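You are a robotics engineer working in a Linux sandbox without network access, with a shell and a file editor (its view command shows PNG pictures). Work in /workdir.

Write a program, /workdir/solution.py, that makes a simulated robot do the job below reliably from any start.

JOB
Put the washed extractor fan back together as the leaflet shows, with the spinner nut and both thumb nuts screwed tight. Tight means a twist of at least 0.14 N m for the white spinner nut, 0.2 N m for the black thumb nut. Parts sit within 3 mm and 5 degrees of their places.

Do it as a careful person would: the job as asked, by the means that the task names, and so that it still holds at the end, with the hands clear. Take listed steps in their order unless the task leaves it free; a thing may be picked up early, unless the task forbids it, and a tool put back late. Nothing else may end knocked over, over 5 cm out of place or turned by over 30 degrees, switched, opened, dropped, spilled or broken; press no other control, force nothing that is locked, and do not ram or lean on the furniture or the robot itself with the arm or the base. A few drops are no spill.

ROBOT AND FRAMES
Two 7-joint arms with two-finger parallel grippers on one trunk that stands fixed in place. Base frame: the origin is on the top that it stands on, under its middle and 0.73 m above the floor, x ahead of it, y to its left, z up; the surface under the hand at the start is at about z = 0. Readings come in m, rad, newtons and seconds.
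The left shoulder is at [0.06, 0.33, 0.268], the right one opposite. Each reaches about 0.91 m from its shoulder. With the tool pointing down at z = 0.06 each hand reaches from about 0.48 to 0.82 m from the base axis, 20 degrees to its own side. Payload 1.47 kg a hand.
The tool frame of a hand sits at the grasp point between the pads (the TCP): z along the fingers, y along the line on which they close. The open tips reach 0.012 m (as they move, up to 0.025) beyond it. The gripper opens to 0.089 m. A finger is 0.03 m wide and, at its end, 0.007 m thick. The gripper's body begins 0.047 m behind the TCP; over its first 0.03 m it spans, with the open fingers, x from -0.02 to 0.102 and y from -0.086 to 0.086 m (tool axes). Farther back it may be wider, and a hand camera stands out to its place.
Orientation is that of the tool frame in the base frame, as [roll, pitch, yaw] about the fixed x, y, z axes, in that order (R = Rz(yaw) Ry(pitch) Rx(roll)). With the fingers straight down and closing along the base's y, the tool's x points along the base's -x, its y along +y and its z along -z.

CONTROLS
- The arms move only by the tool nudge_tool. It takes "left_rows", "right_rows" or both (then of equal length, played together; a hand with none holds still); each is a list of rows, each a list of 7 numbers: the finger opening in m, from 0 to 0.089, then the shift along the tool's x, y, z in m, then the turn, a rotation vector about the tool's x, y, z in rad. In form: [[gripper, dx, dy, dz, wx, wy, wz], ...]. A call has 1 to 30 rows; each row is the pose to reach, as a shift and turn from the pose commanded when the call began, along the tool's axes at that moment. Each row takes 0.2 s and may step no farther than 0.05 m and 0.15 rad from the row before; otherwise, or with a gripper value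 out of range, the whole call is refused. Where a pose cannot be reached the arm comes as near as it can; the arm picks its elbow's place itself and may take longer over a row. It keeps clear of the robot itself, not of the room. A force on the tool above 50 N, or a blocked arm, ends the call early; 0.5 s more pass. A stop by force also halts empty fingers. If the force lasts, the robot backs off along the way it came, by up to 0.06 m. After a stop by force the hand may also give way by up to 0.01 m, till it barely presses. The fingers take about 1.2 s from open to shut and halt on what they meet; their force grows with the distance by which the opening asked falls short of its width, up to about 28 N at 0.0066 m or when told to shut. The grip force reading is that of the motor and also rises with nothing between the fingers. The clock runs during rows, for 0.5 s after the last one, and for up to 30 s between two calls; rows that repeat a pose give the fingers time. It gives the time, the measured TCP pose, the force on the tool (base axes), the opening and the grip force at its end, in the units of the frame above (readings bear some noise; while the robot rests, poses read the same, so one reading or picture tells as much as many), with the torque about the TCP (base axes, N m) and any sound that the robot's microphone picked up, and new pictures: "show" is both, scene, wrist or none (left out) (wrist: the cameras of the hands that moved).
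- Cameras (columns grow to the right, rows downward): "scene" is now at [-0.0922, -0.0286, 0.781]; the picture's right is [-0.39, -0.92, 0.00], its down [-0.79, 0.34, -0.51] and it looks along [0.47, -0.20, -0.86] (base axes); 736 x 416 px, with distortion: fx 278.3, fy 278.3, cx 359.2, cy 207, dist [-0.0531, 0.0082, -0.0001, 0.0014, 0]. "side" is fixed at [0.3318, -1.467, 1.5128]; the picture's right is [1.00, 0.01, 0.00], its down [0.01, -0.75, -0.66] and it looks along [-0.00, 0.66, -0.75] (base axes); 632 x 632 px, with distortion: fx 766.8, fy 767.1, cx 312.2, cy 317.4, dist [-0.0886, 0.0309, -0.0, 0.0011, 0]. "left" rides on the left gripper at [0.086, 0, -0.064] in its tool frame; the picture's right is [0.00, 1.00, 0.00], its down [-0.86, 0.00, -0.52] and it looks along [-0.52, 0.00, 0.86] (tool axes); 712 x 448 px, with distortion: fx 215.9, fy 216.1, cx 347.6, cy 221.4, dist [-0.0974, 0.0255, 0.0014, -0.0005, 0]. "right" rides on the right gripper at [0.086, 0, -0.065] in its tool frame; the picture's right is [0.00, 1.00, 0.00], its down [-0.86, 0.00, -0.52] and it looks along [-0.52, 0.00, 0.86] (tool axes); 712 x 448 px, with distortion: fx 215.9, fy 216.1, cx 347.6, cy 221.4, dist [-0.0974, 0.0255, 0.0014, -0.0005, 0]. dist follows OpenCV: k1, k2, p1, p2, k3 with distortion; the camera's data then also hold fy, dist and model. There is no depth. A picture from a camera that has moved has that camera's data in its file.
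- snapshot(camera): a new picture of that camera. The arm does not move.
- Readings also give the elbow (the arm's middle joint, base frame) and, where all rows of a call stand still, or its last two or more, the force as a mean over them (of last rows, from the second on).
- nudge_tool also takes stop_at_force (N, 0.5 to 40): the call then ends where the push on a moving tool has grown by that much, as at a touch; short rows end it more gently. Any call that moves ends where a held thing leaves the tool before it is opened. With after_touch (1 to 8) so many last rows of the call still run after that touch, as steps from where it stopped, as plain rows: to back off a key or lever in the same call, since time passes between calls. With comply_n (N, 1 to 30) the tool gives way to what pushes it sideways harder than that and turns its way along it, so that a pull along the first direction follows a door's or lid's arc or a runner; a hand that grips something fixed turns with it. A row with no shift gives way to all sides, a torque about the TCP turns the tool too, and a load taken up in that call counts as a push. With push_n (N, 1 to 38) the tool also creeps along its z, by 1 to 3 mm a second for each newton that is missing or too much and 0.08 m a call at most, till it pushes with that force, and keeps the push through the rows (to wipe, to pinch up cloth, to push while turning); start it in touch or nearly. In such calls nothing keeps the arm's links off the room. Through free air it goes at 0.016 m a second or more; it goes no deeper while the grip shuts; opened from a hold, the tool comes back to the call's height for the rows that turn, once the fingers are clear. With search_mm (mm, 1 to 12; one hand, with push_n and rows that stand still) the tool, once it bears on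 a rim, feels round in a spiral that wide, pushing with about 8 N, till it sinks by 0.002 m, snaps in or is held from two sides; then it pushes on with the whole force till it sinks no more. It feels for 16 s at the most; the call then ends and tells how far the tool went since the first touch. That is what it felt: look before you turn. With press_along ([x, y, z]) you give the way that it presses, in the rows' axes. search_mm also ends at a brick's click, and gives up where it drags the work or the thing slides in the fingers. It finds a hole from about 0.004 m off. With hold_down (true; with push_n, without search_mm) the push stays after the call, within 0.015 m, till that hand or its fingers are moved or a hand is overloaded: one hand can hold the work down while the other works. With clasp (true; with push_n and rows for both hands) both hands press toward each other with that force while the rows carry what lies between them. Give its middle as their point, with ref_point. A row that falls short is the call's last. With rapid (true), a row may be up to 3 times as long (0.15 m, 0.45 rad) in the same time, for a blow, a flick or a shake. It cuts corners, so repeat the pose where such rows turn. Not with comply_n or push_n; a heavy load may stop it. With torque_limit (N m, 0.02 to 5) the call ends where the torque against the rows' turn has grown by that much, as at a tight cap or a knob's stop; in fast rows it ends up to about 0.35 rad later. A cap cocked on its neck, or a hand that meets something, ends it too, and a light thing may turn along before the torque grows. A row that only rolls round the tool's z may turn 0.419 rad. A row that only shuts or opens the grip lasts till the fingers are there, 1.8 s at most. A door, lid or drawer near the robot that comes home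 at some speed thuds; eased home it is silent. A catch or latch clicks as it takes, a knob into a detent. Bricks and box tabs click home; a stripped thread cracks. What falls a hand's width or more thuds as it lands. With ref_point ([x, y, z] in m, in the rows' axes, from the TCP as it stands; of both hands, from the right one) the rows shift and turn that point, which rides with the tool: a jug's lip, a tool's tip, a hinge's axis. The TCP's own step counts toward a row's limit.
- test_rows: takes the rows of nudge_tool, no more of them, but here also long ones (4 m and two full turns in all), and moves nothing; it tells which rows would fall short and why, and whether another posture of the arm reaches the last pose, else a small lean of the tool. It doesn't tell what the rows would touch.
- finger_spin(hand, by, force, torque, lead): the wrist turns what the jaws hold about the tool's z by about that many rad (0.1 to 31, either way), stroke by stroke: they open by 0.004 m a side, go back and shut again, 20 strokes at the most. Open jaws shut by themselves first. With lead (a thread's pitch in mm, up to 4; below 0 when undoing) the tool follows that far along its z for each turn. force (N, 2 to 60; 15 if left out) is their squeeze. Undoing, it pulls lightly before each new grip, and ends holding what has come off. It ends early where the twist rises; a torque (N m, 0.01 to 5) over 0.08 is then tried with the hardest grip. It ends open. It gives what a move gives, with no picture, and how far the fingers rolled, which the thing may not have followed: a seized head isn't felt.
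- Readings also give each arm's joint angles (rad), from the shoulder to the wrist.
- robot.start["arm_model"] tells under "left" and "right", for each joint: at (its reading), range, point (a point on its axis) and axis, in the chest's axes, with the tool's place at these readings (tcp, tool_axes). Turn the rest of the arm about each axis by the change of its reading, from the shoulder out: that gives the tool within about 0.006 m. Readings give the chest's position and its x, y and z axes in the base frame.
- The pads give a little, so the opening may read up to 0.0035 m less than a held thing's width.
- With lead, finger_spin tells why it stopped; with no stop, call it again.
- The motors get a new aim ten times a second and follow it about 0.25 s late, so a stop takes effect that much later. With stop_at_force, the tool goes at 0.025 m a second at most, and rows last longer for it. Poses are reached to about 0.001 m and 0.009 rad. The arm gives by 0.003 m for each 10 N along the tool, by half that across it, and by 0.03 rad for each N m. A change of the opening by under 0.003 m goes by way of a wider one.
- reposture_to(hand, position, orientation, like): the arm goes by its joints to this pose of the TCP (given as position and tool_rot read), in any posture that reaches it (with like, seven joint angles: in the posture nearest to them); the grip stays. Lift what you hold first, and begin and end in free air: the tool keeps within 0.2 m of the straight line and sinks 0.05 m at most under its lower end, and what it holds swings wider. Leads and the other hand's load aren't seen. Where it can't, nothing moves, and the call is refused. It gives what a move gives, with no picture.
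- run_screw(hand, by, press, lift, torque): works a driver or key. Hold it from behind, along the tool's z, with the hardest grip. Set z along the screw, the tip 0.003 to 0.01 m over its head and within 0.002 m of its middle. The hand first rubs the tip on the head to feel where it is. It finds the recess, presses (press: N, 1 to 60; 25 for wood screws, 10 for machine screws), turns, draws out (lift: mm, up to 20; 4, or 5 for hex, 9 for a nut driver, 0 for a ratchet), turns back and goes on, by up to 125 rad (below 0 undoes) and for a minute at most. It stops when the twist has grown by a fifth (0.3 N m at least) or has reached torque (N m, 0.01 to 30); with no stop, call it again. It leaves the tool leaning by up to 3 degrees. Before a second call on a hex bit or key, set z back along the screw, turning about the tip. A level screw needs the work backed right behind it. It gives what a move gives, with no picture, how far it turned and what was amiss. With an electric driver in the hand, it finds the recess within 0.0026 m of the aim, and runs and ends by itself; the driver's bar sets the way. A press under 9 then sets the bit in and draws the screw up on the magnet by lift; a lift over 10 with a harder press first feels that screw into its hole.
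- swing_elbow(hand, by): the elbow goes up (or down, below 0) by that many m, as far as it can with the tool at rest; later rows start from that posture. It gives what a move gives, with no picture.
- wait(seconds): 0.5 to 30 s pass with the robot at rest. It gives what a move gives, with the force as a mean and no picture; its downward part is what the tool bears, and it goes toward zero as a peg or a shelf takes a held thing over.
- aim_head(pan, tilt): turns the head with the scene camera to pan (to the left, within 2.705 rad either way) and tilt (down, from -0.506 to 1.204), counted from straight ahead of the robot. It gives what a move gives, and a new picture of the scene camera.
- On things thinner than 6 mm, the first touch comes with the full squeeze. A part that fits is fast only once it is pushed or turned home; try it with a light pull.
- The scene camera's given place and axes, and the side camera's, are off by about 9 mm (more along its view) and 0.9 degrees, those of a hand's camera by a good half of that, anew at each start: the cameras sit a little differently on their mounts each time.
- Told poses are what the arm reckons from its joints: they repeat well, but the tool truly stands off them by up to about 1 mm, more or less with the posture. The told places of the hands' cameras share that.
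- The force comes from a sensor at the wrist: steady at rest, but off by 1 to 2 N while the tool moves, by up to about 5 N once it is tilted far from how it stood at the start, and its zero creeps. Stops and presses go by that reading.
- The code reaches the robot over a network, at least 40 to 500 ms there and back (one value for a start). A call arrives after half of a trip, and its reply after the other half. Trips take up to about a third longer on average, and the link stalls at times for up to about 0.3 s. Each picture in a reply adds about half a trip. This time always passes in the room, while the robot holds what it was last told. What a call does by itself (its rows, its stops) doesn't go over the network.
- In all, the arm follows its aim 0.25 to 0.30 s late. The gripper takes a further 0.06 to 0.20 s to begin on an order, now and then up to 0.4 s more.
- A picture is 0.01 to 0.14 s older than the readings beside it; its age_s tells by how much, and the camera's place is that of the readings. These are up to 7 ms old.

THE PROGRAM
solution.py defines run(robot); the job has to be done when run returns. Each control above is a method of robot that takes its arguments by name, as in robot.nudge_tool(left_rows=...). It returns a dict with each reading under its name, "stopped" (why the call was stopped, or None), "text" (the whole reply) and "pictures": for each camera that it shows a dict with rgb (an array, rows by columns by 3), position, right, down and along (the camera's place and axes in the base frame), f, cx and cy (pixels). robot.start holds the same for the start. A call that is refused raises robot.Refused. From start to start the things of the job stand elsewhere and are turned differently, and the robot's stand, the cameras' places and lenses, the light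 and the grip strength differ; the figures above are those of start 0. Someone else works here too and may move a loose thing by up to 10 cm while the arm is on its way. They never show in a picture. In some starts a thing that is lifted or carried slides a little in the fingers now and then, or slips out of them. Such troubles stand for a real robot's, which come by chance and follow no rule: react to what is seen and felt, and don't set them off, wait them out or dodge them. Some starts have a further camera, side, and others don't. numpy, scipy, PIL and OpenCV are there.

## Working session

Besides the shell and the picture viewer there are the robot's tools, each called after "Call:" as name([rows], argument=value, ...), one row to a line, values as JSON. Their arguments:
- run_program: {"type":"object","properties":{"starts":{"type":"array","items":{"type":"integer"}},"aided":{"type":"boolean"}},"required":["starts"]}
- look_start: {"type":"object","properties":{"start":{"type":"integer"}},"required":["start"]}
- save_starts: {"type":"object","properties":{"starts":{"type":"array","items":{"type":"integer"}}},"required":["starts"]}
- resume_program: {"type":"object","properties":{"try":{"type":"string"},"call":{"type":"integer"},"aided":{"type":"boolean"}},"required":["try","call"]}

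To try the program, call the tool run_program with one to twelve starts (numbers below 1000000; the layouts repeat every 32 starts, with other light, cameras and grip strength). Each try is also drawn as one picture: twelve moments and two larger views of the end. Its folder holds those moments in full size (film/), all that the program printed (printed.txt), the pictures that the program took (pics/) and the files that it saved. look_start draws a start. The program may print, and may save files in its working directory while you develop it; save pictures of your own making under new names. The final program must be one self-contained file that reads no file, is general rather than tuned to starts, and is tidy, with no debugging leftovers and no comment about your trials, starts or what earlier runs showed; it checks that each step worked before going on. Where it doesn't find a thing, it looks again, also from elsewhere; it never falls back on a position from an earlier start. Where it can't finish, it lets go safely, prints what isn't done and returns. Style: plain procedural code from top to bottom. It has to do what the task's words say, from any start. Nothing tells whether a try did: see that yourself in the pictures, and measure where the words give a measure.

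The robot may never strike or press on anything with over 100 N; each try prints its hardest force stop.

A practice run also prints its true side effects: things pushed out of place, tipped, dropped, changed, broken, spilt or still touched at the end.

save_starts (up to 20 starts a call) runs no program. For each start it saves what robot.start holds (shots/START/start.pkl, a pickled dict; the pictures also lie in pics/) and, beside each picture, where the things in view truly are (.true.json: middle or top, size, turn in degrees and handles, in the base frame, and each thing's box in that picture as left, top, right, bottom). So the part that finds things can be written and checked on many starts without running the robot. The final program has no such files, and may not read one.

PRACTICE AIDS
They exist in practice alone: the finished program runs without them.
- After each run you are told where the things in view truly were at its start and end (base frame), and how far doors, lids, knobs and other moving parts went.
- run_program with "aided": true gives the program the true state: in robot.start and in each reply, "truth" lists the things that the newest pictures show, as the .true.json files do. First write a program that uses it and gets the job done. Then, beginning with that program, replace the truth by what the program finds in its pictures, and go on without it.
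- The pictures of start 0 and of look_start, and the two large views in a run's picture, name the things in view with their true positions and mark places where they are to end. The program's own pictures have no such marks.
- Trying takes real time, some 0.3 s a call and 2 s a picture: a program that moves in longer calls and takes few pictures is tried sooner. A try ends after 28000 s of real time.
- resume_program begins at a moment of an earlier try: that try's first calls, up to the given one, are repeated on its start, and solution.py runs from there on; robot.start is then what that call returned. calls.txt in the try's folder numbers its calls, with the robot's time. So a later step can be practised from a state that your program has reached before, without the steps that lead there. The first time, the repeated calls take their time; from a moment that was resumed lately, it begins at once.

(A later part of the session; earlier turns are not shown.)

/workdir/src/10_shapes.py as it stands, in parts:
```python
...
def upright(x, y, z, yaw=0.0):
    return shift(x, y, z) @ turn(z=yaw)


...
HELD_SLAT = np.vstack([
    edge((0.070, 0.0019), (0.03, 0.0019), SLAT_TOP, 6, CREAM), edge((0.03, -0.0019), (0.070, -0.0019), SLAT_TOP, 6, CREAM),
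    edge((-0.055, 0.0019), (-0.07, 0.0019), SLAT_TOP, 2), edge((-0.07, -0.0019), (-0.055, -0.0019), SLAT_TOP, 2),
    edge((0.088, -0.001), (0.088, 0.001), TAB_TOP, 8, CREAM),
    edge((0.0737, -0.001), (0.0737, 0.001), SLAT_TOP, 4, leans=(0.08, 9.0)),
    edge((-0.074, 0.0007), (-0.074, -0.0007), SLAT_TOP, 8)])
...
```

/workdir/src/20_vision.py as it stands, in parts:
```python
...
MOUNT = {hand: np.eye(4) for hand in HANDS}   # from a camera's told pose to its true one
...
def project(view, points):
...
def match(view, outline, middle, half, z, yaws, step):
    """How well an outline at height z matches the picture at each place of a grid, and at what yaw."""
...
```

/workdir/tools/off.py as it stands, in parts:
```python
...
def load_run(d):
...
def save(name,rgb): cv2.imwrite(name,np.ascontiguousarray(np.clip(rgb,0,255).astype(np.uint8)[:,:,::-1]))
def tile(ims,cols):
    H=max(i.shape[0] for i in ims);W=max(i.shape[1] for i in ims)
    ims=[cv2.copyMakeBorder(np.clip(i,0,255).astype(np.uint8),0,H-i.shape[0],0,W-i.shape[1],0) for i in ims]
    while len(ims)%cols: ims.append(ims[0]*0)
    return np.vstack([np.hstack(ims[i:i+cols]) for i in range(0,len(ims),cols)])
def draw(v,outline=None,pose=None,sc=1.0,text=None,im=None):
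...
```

```bash
cd /workdir && cat src/50_grasp.py src/60_fit.py
```

```text
# ------------------------------------------------------------------ grasping

BUMPS = []        # places where a finger came down on something


def grid(xs, ys, zs):
    return np.stack(np.meshgrid(xs, ys, zs), -1).reshape(-1, 3)


def finger_points(gap):
    reach = gap / 2 + np.array([-0.002, 0.003, 0.008])
    return grid(np.linspace(-0.016, 0.016, 7), np.r_[reach, -reach], [TIP, TIP - 0.015])


def body_points(gap):
    """Points on the hand's hull behind the finger tips."""
    return np.vstack([
        grid([-0.015, 0.015], [gap / 2 + extra, -gap / 2 - extra], [z])
        for extra, z in ((0.013, 0.015), (0.013, -0.008), (0.03, -0.02), (0.045, -0.04), (0.045, -0.06))]
        + [grid([-0.025, 0.025], [-0.05, 0, 0.05], [-0.047]), grid([-0.045, 0.045], [-0.045, 0, 0.045], [-0.08]),
           grid([0.07, 0.085, 0.102], np.linspace(-0.045, 0.045, 5), [-0.054])])


def clearance(points):
    """How far points stay from the frame and what is mounted on it."""
    boxes = [((0, 0), (RIM_OUTER, RIM_OUTER), RIM_TOP), ((POCKET_X, 0), (0.018, 0.045), 0.075),
             ((0, STUD_Y), (0.012, 0.012), STUD_TOP), ((0, -STUD_Y), (0.012, 0.012), STUD_TOP)]
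    if FAN.top > RIM_TOP:
        boxes.append(((0, 0), (0.114, 0.116), FAN.top))
    local = apply(np.linalg.inv(FAN.pose), points)
    return np.min([np.linalg.norm(np.maximum(np.c_[abs(local[:, :2] - middle) - half, local[:, 2] - top], 0), axis=1)
                   for middle, half, top in boxes])


def clutter_map(view, middle, z, own=0.0):
    """A function that tells how busy the picture is at given places; bare table or tray gives zero."""
    step, half = 0.002, 0.2
    colours, seen, places = plan_view(view, middle, half, z, step)
    shades = cv2.GaussianBlur(np.log(np.maximum(colours, 0) + 25), (0, 0), 0.7)
    busy = np.clip((np.hypot(*np.gradient(shades, axis=(0, 1))).max(2) - 0.035) / 0.1, 0, 1)
    busy[~seen] = 0.3
    busy[np.linalg.norm(places[..., :2] - middle, axis=2) < own] = 0
    busy = cv2.GaussianBlur(cv2.dilate(busy, np.ones((3, 3))), (0, 0), 1.0)

    def at(points):
        cells = np.clip(np.round((points[:, :2] - middle + half) / step).astype(int), 0, len(busy) - 1)
        return busy[cells[:, 0], cells[:, 1]]
    return at


def hold_of(part, slide=0.0, lean=0.0):
    """The tool's pose in the part's axes; leaning, its camera side comes down and grips with that corner."""
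    drop = 0.015 * np.sin(lean)
    tips = shift(part.hold[0] + slide - drop, part.hold[1], max(part.hold[2], 0.002 + drop))
    return tips @ turn(y=lean) @ DOWN @ shift(z=-TIP)


def hand_cost(hand, tool, gap, clutter):
    """How cramped a tool pose is; infinite where the hand or the arm has no room."""
    wrist = tool @ shift(z=-0.186)
    if abs(twist_of(hand, tool)) > 2.8 or bearing(hand, wrist[:3, 3])[1] < 0.185:
        return np.inf
    fingers, body = apply(tool, finger_points(gap)), apply(tool, body_points(gap))
    hull = np.vstack([fingers, body])
    room = min(clearance(hull - back * tool[:3, 2]) for back in (0, 0.04, 0.08))
    if room < 0.002 or body[-15:, 2].min() < 0.018:
        return np.inf
    low = body[-15:][body[-15:, 2] < 0.042]
    bumped = sum(np.linalg.norm(fingers[:, :2] - place, axis=1).min() < 0.004 for place in BUMPS)
    return (clutter(fingers).mean() + 0.3 * clutter(fingers).max() + clutter(low).sum() / 15 + 0.3 * bumped + 10 * max(0.015 - room, 0)
            + 0.02 * abs(twist_of(hand, tool) - SIDE[hand]))


def first_in_reach(robot, hand, options):
    """Of (cost, pose, hold) options, the cheapest that the arm reaches."""
    options = sorted((option for option in options if option[0] < np.inf), key=lambda option: option[0])
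    for cost, pose, hold in options[:60]:
        if within_reach(robot, hand, pose @ hold):
            dbg("  choice", round(cost, 2), mm(pose), mm6(np.linalg.inv(DOWN) @ hold), "of", len(options))
            return pose, hold
    raise Trouble("no hold is within reach")


def plan_grasp(robot, part, pose, view):
    """The part's pose, turned to suit the hand, and the hold on it."""
    clutter = clutter_map(view, pose[:2, 3], pose[2, 3] + 0.008, part.width / 2 + 0.005 if part.turns > 2 else 0.1)
    options = []
    for k in range(part.turns):
        turned = pose @ turn(z=2 * np.pi * k / part.turns)
        for lean in np.arange(0, 0.62, 0.075) if part.turns > 2 else (0.0,):
            for slide in part.slides if lean < 0.2 else [slide for slide in part.slides if slide <= 0]:
                hold = hold_of(part, slide, lean)
                cost = hand_cost(part.hand, turned @ hold, part.opening, clutter)
                options.append((cost + 8 * abs(slide) + 0.2 * (lean > 0) + 0.3 * lean, turned, hold))
    return first_in_reach(robot, part.hand, options)


def holding(part):
    return ARM[part.hand]["gap"] == 0 and -min(0.007, 0.6 * part.width) < gap_of(part.hand) - part.width < 0.003


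def expect_held(part):
    if not holding(part):
        raise Trouble(f"the {part.name} slipped out of the fingers")


def pick(robot, part, pose, view):
    """Takes hold of a part seen in a view and lifts it."""
    hand = part.hand
    pose, hold = plan_grasp(robot, part, pose, view)
    go(robot, hand, pose @ hold @ shift(z=-0.038), part.opening)
    near = look(robot, hand)
    pose, share = refine([view, near], part.outline, pose, part.leeway, (8, 5, 3, 1.5, 1.5))
    dbg("  hover", mm(pose), round(share, 2), "truth", tr(part.name, pose))
    if share < 0.4 or not -0.004 < pose[2, 3] < 0.04:
        raise Trouble(f"the {part.name} is no longer where it was")
    floor = part.floor if part.floor >= TRAY_FLOOR else TRAY_FLOOR * (pose[2, 3] > part.floor)
    if abs(floor - pose[2, 3]) < (0.003 if part.leeway == FREE else 0.005) and pose[2, 2] > np.cos(0.025):
        pose = refine([view, near], part.outline, upright(*pose[:2, 3], floor, yaw_of(pose)),
                      np.multiply(part.leeway, (1, 1, 0, 0, 0, 1)), (2, 1.5))[0]
    tool = pose @ hold
    play(robot, hand, line(ARM[hand]["aim"], tool @ shift(z=-0.032)))
    if feel_to(robot, hand, tool) and tool_of(hand)[2, 3] - tool[2, 3] > 0.004:
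        BUMPS.extend(apply(tool, [[0, side * (part.opening / 2 + 0.004), TIP] for side in (1, -1)])[:, :2])
        raise Trouble(f"a finger came down on something beside the {part.name}")
    grip(robot, hand, 0.0)
    dbg("  shut", status(hand))
    if not holding(part):
        grip(robot, hand, part.opening)
        raise Trouble(f"the fingers did not close on the {part.name}")
    TAKEN.append(pose)
    slip = as_step(np.linalg.inv(tool_of(hand)) @ tool)
    ARM[hand]["held"] = from_step(slip * [1, 0, 1, 0, 1, 0]) @ np.linalg.inv(hold)
    rise(robot, hand, tool[2, 3] + 0.04)
    expect_held(part)


def bare_spot(robot, part, held):
    """A pose for a round part on a bare spot where the hand has room."""
    hand = part.hand
    angle, _ = bearing(hand, tool_of(hand)[:3, 3])
    options = []
    for view in SURVEYS[hand]:
        middle = camera_of(view)[:2, 3]
        clutter = clutter_map(view, middle, 0.004)
        for place in middle + grid(np.arange(-0.14, 0.15, 0.02), np.arange(-0.14, 0.15, 0.02), [0])[:, :2]:
            azimuth, radius = bearing(hand, place)
            if not 0.21 < radius < 0.4 or place[0] < 0.05:
                continue
            pose = upright(*place, part.floor, azimuth)
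            around = apply(pose, grid(np.linspace(-0.036, 0.036, 7), np.linspace(-0.036, 0.036, 7), [0.02]))
            if clearance(around) < 0.04:
                continue
            for turned in (pose, pose @ turn(z=1.2), pose @ turn(z=-1.2)):
                options.append((3 * clutter(around).mean() + 0.05 * abs(azimuth - angle)
                                + hand_cost(hand, turned @ np.linalg.inv(held), part.opening, clutter),
                                turned, np.linalg.inv(held)))
    return first_in_reach(robot, hand, options)[0]


def set_down(robot, part):
    """Puts a held part back; one that needed a leaning hold goes to where it does not. Gives its pose."""
    hand, held = part.hand, ARM[part.hand]["held"]
    pose = bare_spot(robot, part, held) if part.turns > 2 and held[2, 2] > -0.998 else TAKEN[-1]
    tool = pose @ np.linalg.inv(held)
    go(robot, hand, shift(z=0.03) @ tool)
    feel_to(robot, hand, shift(z=-0.004) @ tool, 3.0)
    dbg("  set down", mm(tool_of(hand) @ held), status(hand))
    grip(robot, hand, part.opening)
    rise(robot, hand)
    return pose


# ------------------------------------------------------------------- fitting

def track(view, part=None, pose=None):
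    """Fits the fan, as far as a part does not hide it, to a view; tells whether it is where it was."""
    outline = FAN.outline
    if part:
        outline = outline[~hidden_by(part, pose, camera_of(view)[:3, 3], apply(FAN.pose, outline[:, :3]))]
    seen, share = refine([view], outline, FAN.pose)
    dbg("  track", mm(seen), round(share, 2), len(outline), "truth", tr("frame"))
    if share > 0.4:
        FAN.pose = seen
    return share > 0.4


def seek_fan(robot, part, held, seat):
    """Looks for the fan from high up, where it has been moved."""
    hand = part.hand
    for x, y in ((0.0, -0.12), (-0.05, 0.0), (0.05, -0.2)):
        go(robot, hand, upright(*FAN.pose[:2, 3] + [x, y], 0.24, yaw_of(seat)) @ np.linalg.inv(held))
        view = look(robot, hand)
        yaws = yaw_of(FAN.pose) + np.arange(-0.6, 0.6, 0.03)
        old, FAN.pose = FAN.pose, search([view], FAN.outline[::2], FAN.pose[:2, 3], 0.13, 0.0, yaws)[0][1]
        if track(view, part, view["tool"] @ held):
            return
        FAN.pose = old
    raise Trouble("the fan is not to be found")


def in_hand(view, part, held):
    """How the part really lies in the fingers, and whether that is sure enough to go on with."""
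    pivot = np.linalg.inv(held) @ shift(z=TIP - 0.005)
    least = find_edges(view, part.gripped, view["tool"] @ held, 2)["seen"]
    swings = [(0, 0)]
    if part.play[4]:
        swings += [(roll, pitch) for roll in {0, 4 * part.play[3]} for pitch in np.arange(-0.15, 0.16, 0.05)]
    fits = []
    for roll, pitch in swings:
        for x in np.arange(-0.012, 0.0121, 0.003):
            start = view["tool"] @ held @ pivot @ shift(x) @ turn(roll, pitch) @ np.linalg.inv(pivot)
            pose, share = refine([view], part.gripped, start, part.play, (6, 3, 1.5, 1.5), pivot, least)
            slid = as_step(np.linalg.inv(view["tool"] @ held @ pivot) @ pose @ pivot)
            fits.append((share - 6 * np.linalg.norm(slid[:3]) - 0.8 * abs(slid[4]), share, pose, slid))
        merit, share, pose, slid = max(fits, key=lambda fit: fit[0])
        if merit > 0.7:
            break
    sure = share > 0.45 and (part.play[4] > 0 or abs(slid[0]) < 0.004 and abs(slid[2]) < 0.003)
    if part.name == "slat":
        sure = sure and refine([view], HELD_SLAT[-8:], pose, np.zeros(6), (2,))[1] > 0.5
    dbg("  in hand", mm6(from_step(slid)), round(share, 2), sure, "nominal", mm(view["tool"] @ held), "truth", tr(part.name, pose), "gap", gap_of(part.hand))
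    return np.linalg.inv(view["tool"]) @ pose if share > 0.45 else held, sure


def bring_over(robot, part, seat, wary):
    """Carries a part to above its seat and has a look at both; wide parts are held aside for that."""
    arm = ARM[part.hand]
    aside = shift(y=-np.copysign(part.aside, seat[1, 3]), z=part.entry + 0.018 + part.aside / 3)
    for _ in range(3):
        go(robot, part.hand, FAN.pose @ aside @ seat @ np.linalg.inv(arm["held"]))
        expect_held(part)
        view = look(robot, part.hand)
        arm["held"], sure = in_hand(view, part, arm["held"])
        if track(view, part, view["tool"] @ arm["held"]):
            if wary and not sure:
                raise Trouble(f"the {part.name} has slid in the fingers")
            return
        seek_fan(robot, part, arm["held"], seat)
    raise Trouble("the fan does not stay put")


def settle(robot, hand, tool, points):
    """Works the tool to a pose as closely as the joints allow, judged at the given points of it."""
    play(robot, hand, line(ARM[hand]["aim"], tool, 0.015))
    for _ in range(2):
        if np.linalg.norm((apply(tool, points) - apply(tool_of(hand), points))[:, :2], axis=1).max() < 0.0008:
            break
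        play(robot, hand, [ARM[hand]["aim"] @ from_step(0.6 * as_step(np.linalg.inv(tool_of(hand)) @ tool))])


def lower_into(robot, part, seat):
    """Lowers a part, feeling for the way where it catches; tells whether it came near enough to its seat."""
    hand, held, enough = part.hand, ARM[part.hand]["held"], part.thread + 0.002

    def above():
        return (tool_of(hand) @ held)[2, 3] - seat[2, 3]

    def press(rows, **options):
        down = [float(v) for v in -ARM[hand]["aim"][2, :3]]
        play(robot, hand, [ARM[hand]["aim"]] * rows, press_along=down, **options)
        expect_held(part)

    settle(robot, hand, shift(z=part.entry + 0.008) @ seat @ np.linalg.inv(held),
           apply(held, np.outer([1, -1], part.end)))
    searches = [2.0, 3.5]
    force = 3.0
    while searches:
        feel_to(robot, hand, shift(z=-above() - 0.002) @ ARM[hand]["aim"], force)
        dbg("  lowered", round(above() * 1000, 1), status(hand))
        expect_held(part)
        while searches and above() > enough:
            before = above()
            press(6, push_n=4)
            dbg("  pushed", round(above() * 1000, 1), status(hand))
            if above() > max(before - 0.0015, enough):
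                press(3, push_n=6, search_mm=searches.pop(0))
                dbg("  searched", round(above() * 1000, 1), status(hand), went()[:90])
            if enough + 0.006 < above() < before - 0.0015:
                force = 5.0
                break
        if above() <= enough:
            return True
    return False


def start_thread(robot, part, seat):
    """Gives a nut its first turn and tries it with a light pull; gives the place of its axis."""
    hand, held = part.hand, ARM[part.hand]["held"]
    axis = shift(*(seat[:2, 3] + (tool_of(hand) @ held)[:2, 3]) / 2)
    play(robot, hand, [axis @ turn(z=-0.125 * k) @ np.linalg.inv(axis) @ ARM[hand]["aim"] for k in range(1, 17)],
         push_n=3)
    dbg("  turned", mm(tool_of(hand) @ held), status(hand))
    caught = feel_to(robot, hand, shift(z=0.004) @ ARM[hand]["aim"], 2.5)
    dbg("  pulled", mm(tool_of(hand) @ held), status(hand))
    if not caught:
        raise Trouble(f"the {part.name} has not caught its thread")
    return axis[:2, 3]


def screw_down(robot, part, axis, seat):
    """Spins a started nut down till the twist has twice risen to the torque."""
    hand = part.hand
    grip(robot, hand, part.width + 0.010)
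    settle(robot, hand, pointing_down(*axis, seat[2, 3] + part.spin_at + TIP, yaw_of(tool_of(hand))), np.zeros((1, 3)))
    tight = 0
    if NOSPIN and part.name == "thumb nut": return
    for _ in range(8):
        LAST.update(robot.finger_spin(hand=hand, by=31, force=15, torque=part.torque, lead=0.01))
        ARM[hand].update(aim=tool_of(hand), gap=gap_of(hand))
        dbg("  spun", status(hand), went())
        tight = tight + 1 if "rose to the torque" in str(LAST["stopped"]) else 0
        if tight == 2:
            return
    raise Trouble(f"the {part.name} does not come tight")


def check_seat(robot, part, seat):
    """Looks whether a part that was let go lies in its seat."""
    hand = part.hand
    over = lifted(ARM[hand]["aim"], max(tool_of(hand)[2, 3] + 0.04, 0.13))
    go(robot, hand, shift(x=0.06 * (part.name == "slat")) @ over, height=over[2, 3])
    view = look(robot, hand)
    if part.name != "panel":
        track(view, part, FAN.pose @ seat)
    leeway = (0, 0, 0.01, 0, 0, 0) if part.turns > 2 else (0.0005, 0.0003, 0.01, 0.03 * (part.name != "slat"), 0.03, 0.003)
    pose, share = refine([view], part.outline, FAN.pose @ seat, leeway)
    dbg("  check", mm6(np.linalg.inv(FAN.pose @ seat) @ pose), round(share, 2), "truth", tr(part.name, pose))
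    if seat[2, 3] >= RIM_TOP:
        covered = hidden_by(part, seat, apply(seat, [0, 0, 9.0]), FAN.outline[:, :3] * [1, 1, 0])
        FAN.outline = np.vstack([FAN.outline[~covered], placed(part.outline[::1 + (part.name == "slat")], *seat[:3, 3], yaw_of(seat))])
        FAN.top = 0.118


def square_slat(robot, part):
    """Stands the held slat on the panel's margin and takes a new grip on it there."""
    hand, hold = part.hand, hold_of(part)
    pose = FAN.pose @ upright(0.1, 0, RIM_TOP + PLATE_TOP, -np.pi / 2)
    go(robot, hand, shift(z=0.03) @ pose @ np.linalg.inv(ARM[hand]["held"]))
    feel_to(robot, hand, pose @ hold @ shift(x=(np.linalg.inv(pose) @ tool_of(hand))[0, 3]), 3.0)
    expect_held(part)
    grip(robot, hand, 0.008)
    feel_to(robot, hand, pose @ hold)
    grip(robot, hand, 0.0)
    ARM[hand]["held"] = np.linalg.inv(hold)
    dbg("  squared", status(hand))


def install(robot, name, seat):
    """Fetches a part and fits it at a seat that is given in the frame's axes."""
    part, hint, doubts = PARTS[name], None, 0
    hand = part.hand
    _tag[0] = name
    for attempt in range(7):
        try:
            dbg("INSTALL", name, attempt)
            if holding(part) and name == "slat":
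                square_slat(robot, part)
            elif holding(part):
                hint = set_down(robot, part)
            if not holding(part):
                pick(robot, part, *locate(robot, part, hint))
            if ARM[hand]["held"][2, 2] > -0.998:
                continue
            doubts += 1
            bring_over(robot, part, seat, doubts % 2)
            place = FAN.pose @ seat
            if not lower_into(robot, part, place) and not part.thread:
                raise Trouble(f"the {part.name} does not go into its place")
            if part.thread:
                screw_down(robot, part, start_thread(robot, part, place), place)
            else:
                grip(robot, hand, part.opening)
            return check_seat(robot, part, seat)
        except Trouble as trouble:
            print(f"{trouble}; trying again")
            hint = tool_of(hand) @ shift(z=TIP)
            dbg("TROUBLE", trouble, status(hand))
            rise(robot, hand)
            look(robot, hand)
            dbg("  then", tr(name))
            if "not to be found" in str(trouble) and attempt >= 1: break
    if DEV_SKIP and name != "panel" and not holding(part): return
    raise Trouble(f"the {name} is not in place")
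```

```bash
cd /workdir && cat src/main_full.py src/debug.py tools/full.sh tools/build.sh tools/lg.sh tools/sub.py tools/off.py tools/show.py tools/t_inhand.py
```

```text
# ------------------------------------------------------------------- the job

def assemble(robot, first=0):
    def step(k):
        if k >= first: checkpoint(str(k))
        return k >= first
    if step(0):
        for hand in HANDS:
            park(robot, hand)
        calibrate(robot, "right")
    if step(1): install(robot, "collar", upright(0, 0, MOTOR_TOP))
    if step(2): install(robot, "propeller", upright(0, 0, 0.040))
    if step(3): install(robot, "spinner nut", upright(0, 0, 0.066, 0.8))
    if step(4): install(robot, "oil trap", upright(POCKET_X, 0, POCKET_FLOOR, np.pi / 2))
    if step(5):
        park(robot, "right")
        calibrate(robot, "left")
    if step(6):
        install(robot, "panel", upright(0, 0, RIM_TOP))
        park(robot, "left")
    for k in range(7):
        if step(7 + k): install(robot, "slat", upright((3 - k) * SLOT_PITCH, 0, RIM_TOP + PLATE_TOP, -np.pi / 2))
    if step(14): park(robot, "right")
    for k, side in enumerate(HANDS):
        if step(15 + k): install(robot, "clamp bar", upright(0, SIDE[side] * STUD_Y, RIM_TOP + RAIL_TOP))
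    if step(17): park(robot, "left")
    for k, side in enumerate(HANDS):
        if step(18 + k): install(robot, "thumb nut", upright(0, SIDE[side] * STUD_Y, RIM_TOP + RAIL_TOP + BAR_TOP, 0.8))
    step(20)
    park(robot, "right")


RESUME = None
NOSPIN = True
DEV_SKIP = True


def run(robot):
    robot = _Proxy(robot)
    LAST.update(robot.start)
    for hand in HANDS:
        ARM[hand].update(aim=tool_of(hand), gap=WIDE_OPEN)
    if RESUME: restore(robot, f'{RESUME[0]}/ck_{RESUME[1]}')
    try:
        assemble(robot, RESUME[1] if RESUME else 0)
    except Trouble as trouble:
        print("Not done:", trouble)


import pickle as _pk, time as _tm, copy as _cp
np.set_printoptions(suppress=True, linewidth=200)
_views = []
_look = look
def look(robot, hand):
    v = _look(robot, hand)
    _views.append({**{k: x for k, x in v.items() if k != 'image'}, 'mount': MOUNT[hand].copy(), 't': LAST['time_s'], 'tag': _tag[0], 'call': _count[0]})
    _pk.dump(_views, open('views.pkl', 'wb'))
    return v
_tag = ['']
_count = [0]
_truth = {}
_log = open('log.txt', 'w')
def dbg(*a):
    print(f"[{LAST.get('time_s', 0):.0f} c{_count[0]} v{len(_views) - 1}]", *a, file=_log, flush=True)
def mm(T):
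    return np.round(np.r_[T[:3, 3] * 1000, np.degrees(yaw_of(T))], 1)
def mm6(T):
    s = as_step(T)
    return np.round(np.r_[s[:3] * 1000, np.degrees(s[3:])], 1)
def truth(name):
    return [t for t in _truth.get('now', []) if name in t['name']]
def status(hand):
    return (f"{mm(tool_of(hand))} F{np.round(LAST[hand + '_ft_force'], 1)} M{np.round(LAST[hand + '_moment'], 2)} "
            f"gap {gap_of(hand) * 1000:.1f} grip {LAST[hand + '_grip_force']} stop {str(LAST.get('stopped'))[:60]}")
class _Proxy:
    def __init__(self, robot):
        self._r = robot; self.start = robot.start; self.Refused = robot.Refused
        self._calls = open('calls_full.txt', 'w')
        _truth['now'] = robot.start.get('truth', [])
    def __getattr__(self, name):
        def call(**kw):
            try:
                out = getattr(self._r, name)(**kw)
            except self.Refused as e:
                print(_count[0], name, 'REFUSED', e, kw, file=self._calls, flush=True); raise
            _count[0] += 1
            if out.get('truth'): _truth['now'] = out['truth']
            short = {k: (f'{len(v)} rows, last {np.round(v[-1], 4)}' if k.endswith('_rows') else v) for k, v in kw.items()}
            print('##', _count[0], name, short, '\n', out.get('text', '') if name != 'snapshot' else '', file=self._calls, flush=True)
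            return out
        return call
def checkpoint(name, **more):
    _pk.dump({'MOUNT': MOUNT, 'ARM': ARM, 'JOB': globals().get('JOB', {}), 'FAN': vars(FAN), 'TAKEN': TAKEN, 'SURVEYS': {h: [{**v, 'image': v['image'].astype(np.float16)} for v in vs] for h, vs in SURVEYS.items()}, 'count': _count[0], 'LAST': {k: v for k, v in LAST.items() if k != 'pictures'}, **more}, open(f'ck_{name}.pkl', 'wb'))
    dbg('checkpoint', name)
def restore(robot, path):
    import glob
    s = _pk.load(open(glob.glob('/workdir/runs/' + path + '.pkl')[0], 'rb'))
    MOUNT.update(s['MOUNT']); ARM.update(s['ARM']); globals().setdefault('JOB', {}).update(s['JOB']); _count[0] = s['count']
    vars(FAN).update(s['FAN']); TAKEN.extend(s['TAKEN']); SURVEYS.update({h: [{**v, 'image': v['image'].astype(np.float32)} for v in vs] for h, vs in s['SURVEYS'].items()})
    LAST.update(s['LAST']); LAST.update(robot.start)
    return s
def tr(name, pose=None):
    key = {'spinner nut': 'spinner', 'clamp bar': 'bar', 'thumb nut': 'thumb', 'oil trap': 'oil'}.get(name, name)
    T = truth(key)
    if pose is not None and T: T = [min(T, key=lambda t: np.linalg.norm(np.array(t['centre']) - pose[:3, 3]))]
    return [([round(c * 1000) for c in t['centre'][:2]], [round(c * 1000) for c in t['foot_top_z']], t['yaw'] + 90, t['tilt']) for t in T]
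def went():
    skip = ('time_s', 'left_', 'right_', 'chest', 'head pan', 'right joints', 'left joints')
    return ' | '.join(l for l in LAST['text'].split('\n') if not l.startswith(skip))
#!/bin/bash
# full.sh [RUN STEP]
cd /workdir
if [ -n "$1" ]; then sed "s/^RESUME = None/RESUME = ('$1', $2)/" src/main_full.py > /tmp/_m.py; grep "checkpoint $2\$" runs/$1/log.txt; else cp src/main_full.py /tmp/_m.py; fi
tools/build.sh /tmp/_m.py
#!/bin/bash
# build.sh main_file [nodebug]
cd /workdir
if [ -z "$2" ]; then cat src/[0-9]*.py src/debug.py $1 > solution.py; else cat src/[0-9]*.py $1 > solution.py; fi
python3 -c "import ast;ast.parse(open('solution.py').read())"
#!/bin/bash
d=$(ls -d /workdir/runs/$1* | head -1)
grep -v 'checkpoint\|likely\|  spot' $d/log.txt | sed 's/np.float64//g; s/stop stopped in row/stop/; s/(right hand)//g; s/(left hand)//g; s/the [a-z]* tool went since the first touch//; s/| stopped.*//; s/: the force on the tool chang.*/force/; s/ stop None//; s/ grip [0-9.]*//; s/ M\[[^]]*\]//; s/  */ /g; s/\[ /[/g; s/ \]/]/g; s/, /,/g' | cut -c1-${2:-220}; cat $d/printed.txt
def sub(f,a,b):
    f='/workdir/src/'+f; s=open(f).read(); assert s.count(a)==1,(f,a,s.count(a)); open(f,'w').write(s.replace(a,b))
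def setfn(f,name,new):
    import re
    f='/workdir/src/'+f; s=open(f).read(); i=s.index('def '+name+'('); m=re.search(r'\n\n\n(?=\S)',s[i:]); j=i+m.start() if m else len(s.rstrip('\n'))
    open(f,'w').write(s[:i]+new.strip('\n')+s[j:])
import glob,json,pickle,numpy as np,cv2,sys,os
np.set_printoptions(suppress=True,linewidth=200)
exec(''.join(open(f).read() for f in sorted(glob.glob('/workdir/src/[0-9]*.py'))))
def dbg(*a): print(*a)
def mm6(T): return np.round(as_step(T)*[1000,1000,1000,57.3,57.3,57.3],1)
def mm(T): return np.round(np.r_[T[:3,3]*1000,np.degrees(yaw_of(T))],1)
def load_run(d):
    d=sorted(glob.glob(f'/workdir/runs/{d}*'))[0]
    V=pickle.load(open(d+'/views.pkl','rb'))
    fs=[f for f in sorted(glob.glob(d+'/pics/*.json'),key=lambda f:int(os.path.basename(f).split('_')[0])) if ('left' in f or 'right' in f) and 'true' not in f]
    J=[(f,json.load(open(f))) for f in fs]
    k=0
    for v in V:
        while not(v['hand'] in os.path.basename(J[k][0]) and np.allclose(J[k][1]['position'],v['told'][:3,3],atol=2e-5)): k+=1
        v['file']=J[k][0].replace('.json','.png'); k+=1
        v['rgb']=cv2.imread(v['file'])[:,:,::-1].copy()
        v['image']=cv2.GaussianBlur(v['rgb'].astype(np.float32),(0,0),0.6)
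        MOUNT[v['hand']]=v['mount']
    return V
def true_things(start):
    th={}
    for f in glob.glob(f'/workdir/shots/{start%32}/pics/*.true.json'):
        for t in json.load(open(f))['things']: th[(t['name'],tuple(t['centre']))]=t
    return list(th.values())
def save(name,rgb): cv2.imwrite(name,np.ascontiguousarray(np.clip(rgb,0,255).astype(np.uint8)[:,:,::-1]))
def tile(ims,cols):
    H=max(i.shape[0] for i in ims);W=max(i.shape[1] for i in ims)
    ims=[cv2.copyMakeBorder(np.clip(i,0,255).astype(np.uint8),0,H-i.shape[0],0,W-i.shape[1],0) for i in ims]
    while len(ims)%cols: ims.append(ims[0]*0)
    return np.vstack([np.hstack(ims[i:i+cols]) for i in range(0,len(ims),cols)])
def draw(v,outline=None,pose=None,sc=1.0,text=None,im=None):
    if im is None: im=cv2.resize(v['rgb'],None,fx=sc,fy=sc,interpolation=cv2.INTER_CUBIC if sc>=1 else cv2.INTER_AREA)
    if outline is not None:
        P=apply(pose,outline[:,:3]); uv=(project(v,P)+.5)*sc-.5; ok=in_sight(v,P)
        for (a,b),o in zip(uv,ok):
            if abs(a)<5000 and abs(b)<5000: cv2.circle(im,(int(round(a)),int(round(b))),0 if sc<2 else 1,(255,0,0) if o else (0,0,255),-1)
    if text is not None: cv2.putText(im,str(text),(3,14),0,0.5,(255,255,0),1)
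    return im
import sys
exec(open('/workdir/tools/off.py').read())
run=sys.argv[1]; V=load_run(run)
idx=eval(sys.argv[2]) if len(sys.argv)>2 and sys.argv[2]!='-' else range(len(V))
sc=float(sys.argv[3]) if len(sys.argv)>3 else 1.0
cols=int(sys.argv[4]) if len(sys.argv)>4 else 2
crop=eval(sys.argv[5]) if len(sys.argv)>5 else None
ims=[]
for i in idx:
    v=dict(V[i])
    if crop: v['rgb']=v['rgb'][crop[1]:crop[3],crop[0]:crop[2]]
    ims.append(draw(v,sc=sc,text=f"{i} {v['tag']}"))
save('/workdir/v/a.png',tile(ims,cols))
exec(open('/workdir/tools/off.py').read())
import re,time
def tr(*a): return ''
def gap_of(h): return 0
def dbg(*a): global last; last=a
rng=np.random.default_rng(0)
names=sys.argv[1].split(',')
for run in sys.argv[2:]:
    V=load_run(run); print(run)
    for l in open(glob.glob(f'/workdir/runs/{run}*/log.txt')[0]):
        m=re.match(r'\[\d+ c\d+ v(\d+)\]\s+in hand.*nominal \[([^\]]*)\] truth (.*) gap',l)
        if not m: continue
        v=V[int(m[1])]; MOUNT[v['hand']]=v['mount']; part=PARTS[v['tag']]
        if not any(n in part.name for n in names): continue
        n=np.array(m[2].split(),float); P=upright(*n[:3]/1000,np.radians(n[3]))
        held=np.linalg.inv(v['tool'])@P
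        s0,_=in_hand(v,part,held); out=f"{m[1]} {v['tag']} {last[1]} {last[2]} {last[3]} |"
        pivot=np.linalg.inv(s0) @ shift(z=TIP - 0.005)
        for k in range(3):
            d=from_step([rng.uniform(-.011,.011),0,rng.uniform(-.003,.003)*(part.turns==2),0,rng.uniform(-.13,.13)*(part.turns==2),0])
            s,_=in_hand(v,part,s0@pivot@d@np.linalg.inv(pivot)); out+=f" {mm6(np.linalg.inv(s0@pivot)@s@pivot)[[0,2,4]]} {last[2]} {last[3]}"
        print(out)
```

```bash
cd /workdir && python3 tools/t_inhand.py slat 026_start4 027_start12 && cat > /tmp/t1.py <<'E'
exec(open('/workdir/tools/off.py').read())
import re
ims=[]
for run,ids in (('026_start4',None),('027_start12',None)):
    V=load_run(run)
    k=0
    for l in open(glob.glob(f'/workdir/runs/{run}*/log.txt')[0]):
        m=re.match(r'\[\d+ c\d+ v(\d+)\]\s+in hand.*nominal \[([^\]]*)\] truth (.*) gap',l)
        if not m: continue
        v=V[int(m[1])]
        if v['tag']!='slat': continue
        k+=1
        if k not in (1,3,5,7): continue
        MOUNT[v['hand']]=v['mount']
        n=np.array(m[2].split(),float); P=upright(*n[:3]/1000,np.radians(n[3]))
        im=draw(v,HELD_SLAT,P,sc=3)
        c=int(project(v,P[:3,3])[0]*3)
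        ims.append(im[:, c-100:c+100])
save('/workdir/v/a.png',tile(ims,8))
E
python3 /tmp/t1.py
```

```text
026_start4
27 slat [ 0.8  0.9  0.1 -0.   0.  -0.3] 0.92 False | [ 0.5 -9.  -6.8] 0.85 False [ 0.6 13.   6.1] 0.75 False [0.  1.4 0.6] 0.92 False
31 slat [ 0.2  0.5 -4.9  0.   0.   0.2] 0.96 False | [-0.1 -7.  -7.4] 0.95 False [0.5 6.8 3.4] 1.0 False [0.1 1.2 0.6] 0.96 False
35 slat [ 1.1 -0.2 -0.6 -0.  -0.   0.3] 0.96 False | [ 0.5 -9.2 -7. ] 0.79 False [0.1 4.9 2.2] 0.75 False [1.  3.3 7.4] 0.79 False
39 slat [ 0.2  0.6 -2.1  0.  -0.  -0.2] 0.96 False | [0.2 4.6 2.2] 0.96 False [  0.2 -11.7  -5.4] 0.88 False [-0.  -5.9 -2.8] 0.96 False
43 slat [ 0.7  0.2 -0.1 -0.  -0.  -0. ] 0.88 False | [0.9 1.6 6.5] 0.75 False [ 0.  -5.7 -2.7] 0.92 False [-0.  -3.4 -1.6] 0.92 False
47 slat [ 0.8  0.5 -0.4  0.  -0.   0. ] 0.96 False | [0.1 4.  1.8] 0.79 False [0.3 9.2 4.3] 0.75 False [  0.5 -14.4  -6.6] 0.96 False
51 slat [ 0.3 -0.1 -0.   0.  -0.   0.3] 0.88 False | [ 0.  -1.6 -0.7] 0.92 False [  0.6 -14.6  -6.7] 0.92 False [  0.5 -13.4  -6.1] 0.96 False
027_start12
74 slat [ 0.8  0.9 -4.7  0.   0.   0.1] 0.38 False | [ 1.8 -1.2  2.6] 0.38 False [-6.6  2.7 -2. ] 0.42 False [ 3.  -0.3  6.4] 0.46 False
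78 slat [ 1.   0.5 -5.9 -0.   0.   0.2] 0.67 False | [-0.  0. -0.] 0.67 False [3.1 6.9 7.4] 0.67 False [13.2  3.   3.8] 0.92 False
82 slat [ 0.8  1.5 -5.   0.  -0.  -0.1] 0.67 False | [1.6 3.8 4.3] 0.67 False [1.1 2.8 3.1] 0.67 False [12.8  2.1  3.4] 0.92 False
86 slat [ 0.   0.6  0.7  0.   0.  -0. ] 0.71 False | [  0.3 -13.9  -7.2] 0.9 False [-0.4  0.4  6.8] 0.71 False [ 2.3 -0.3  5.8] 0.54 False
93 slat [ 0.8  1.2 -8.  -0.   0.   0.3] 0.54 False | [ 7.1 -0.1 -4. ] 0.45 False [ 6.6  2.5 -3.5] 0.45 False [2.9 4.7 6.4] 0.58 False
97 slat [ 0.8  0.9 -6.2  0.  -0.   0. ] 0.58 False | [0.6 1.8 1.7] 0.62 False [-10.4   1.3  -7.2] 0.42 False [2.6 6.3 6.4] 0.62 False
102 slat [ 0.3  1.1 -3.1  0.  -0.  -0. ] 0.46 False | [-9.5  2.  -6.5] 0.25 False [-3.4 -0.4  6.9] 0.38 False [ 1.4 -1.4 -3.8] 0.35 False
```

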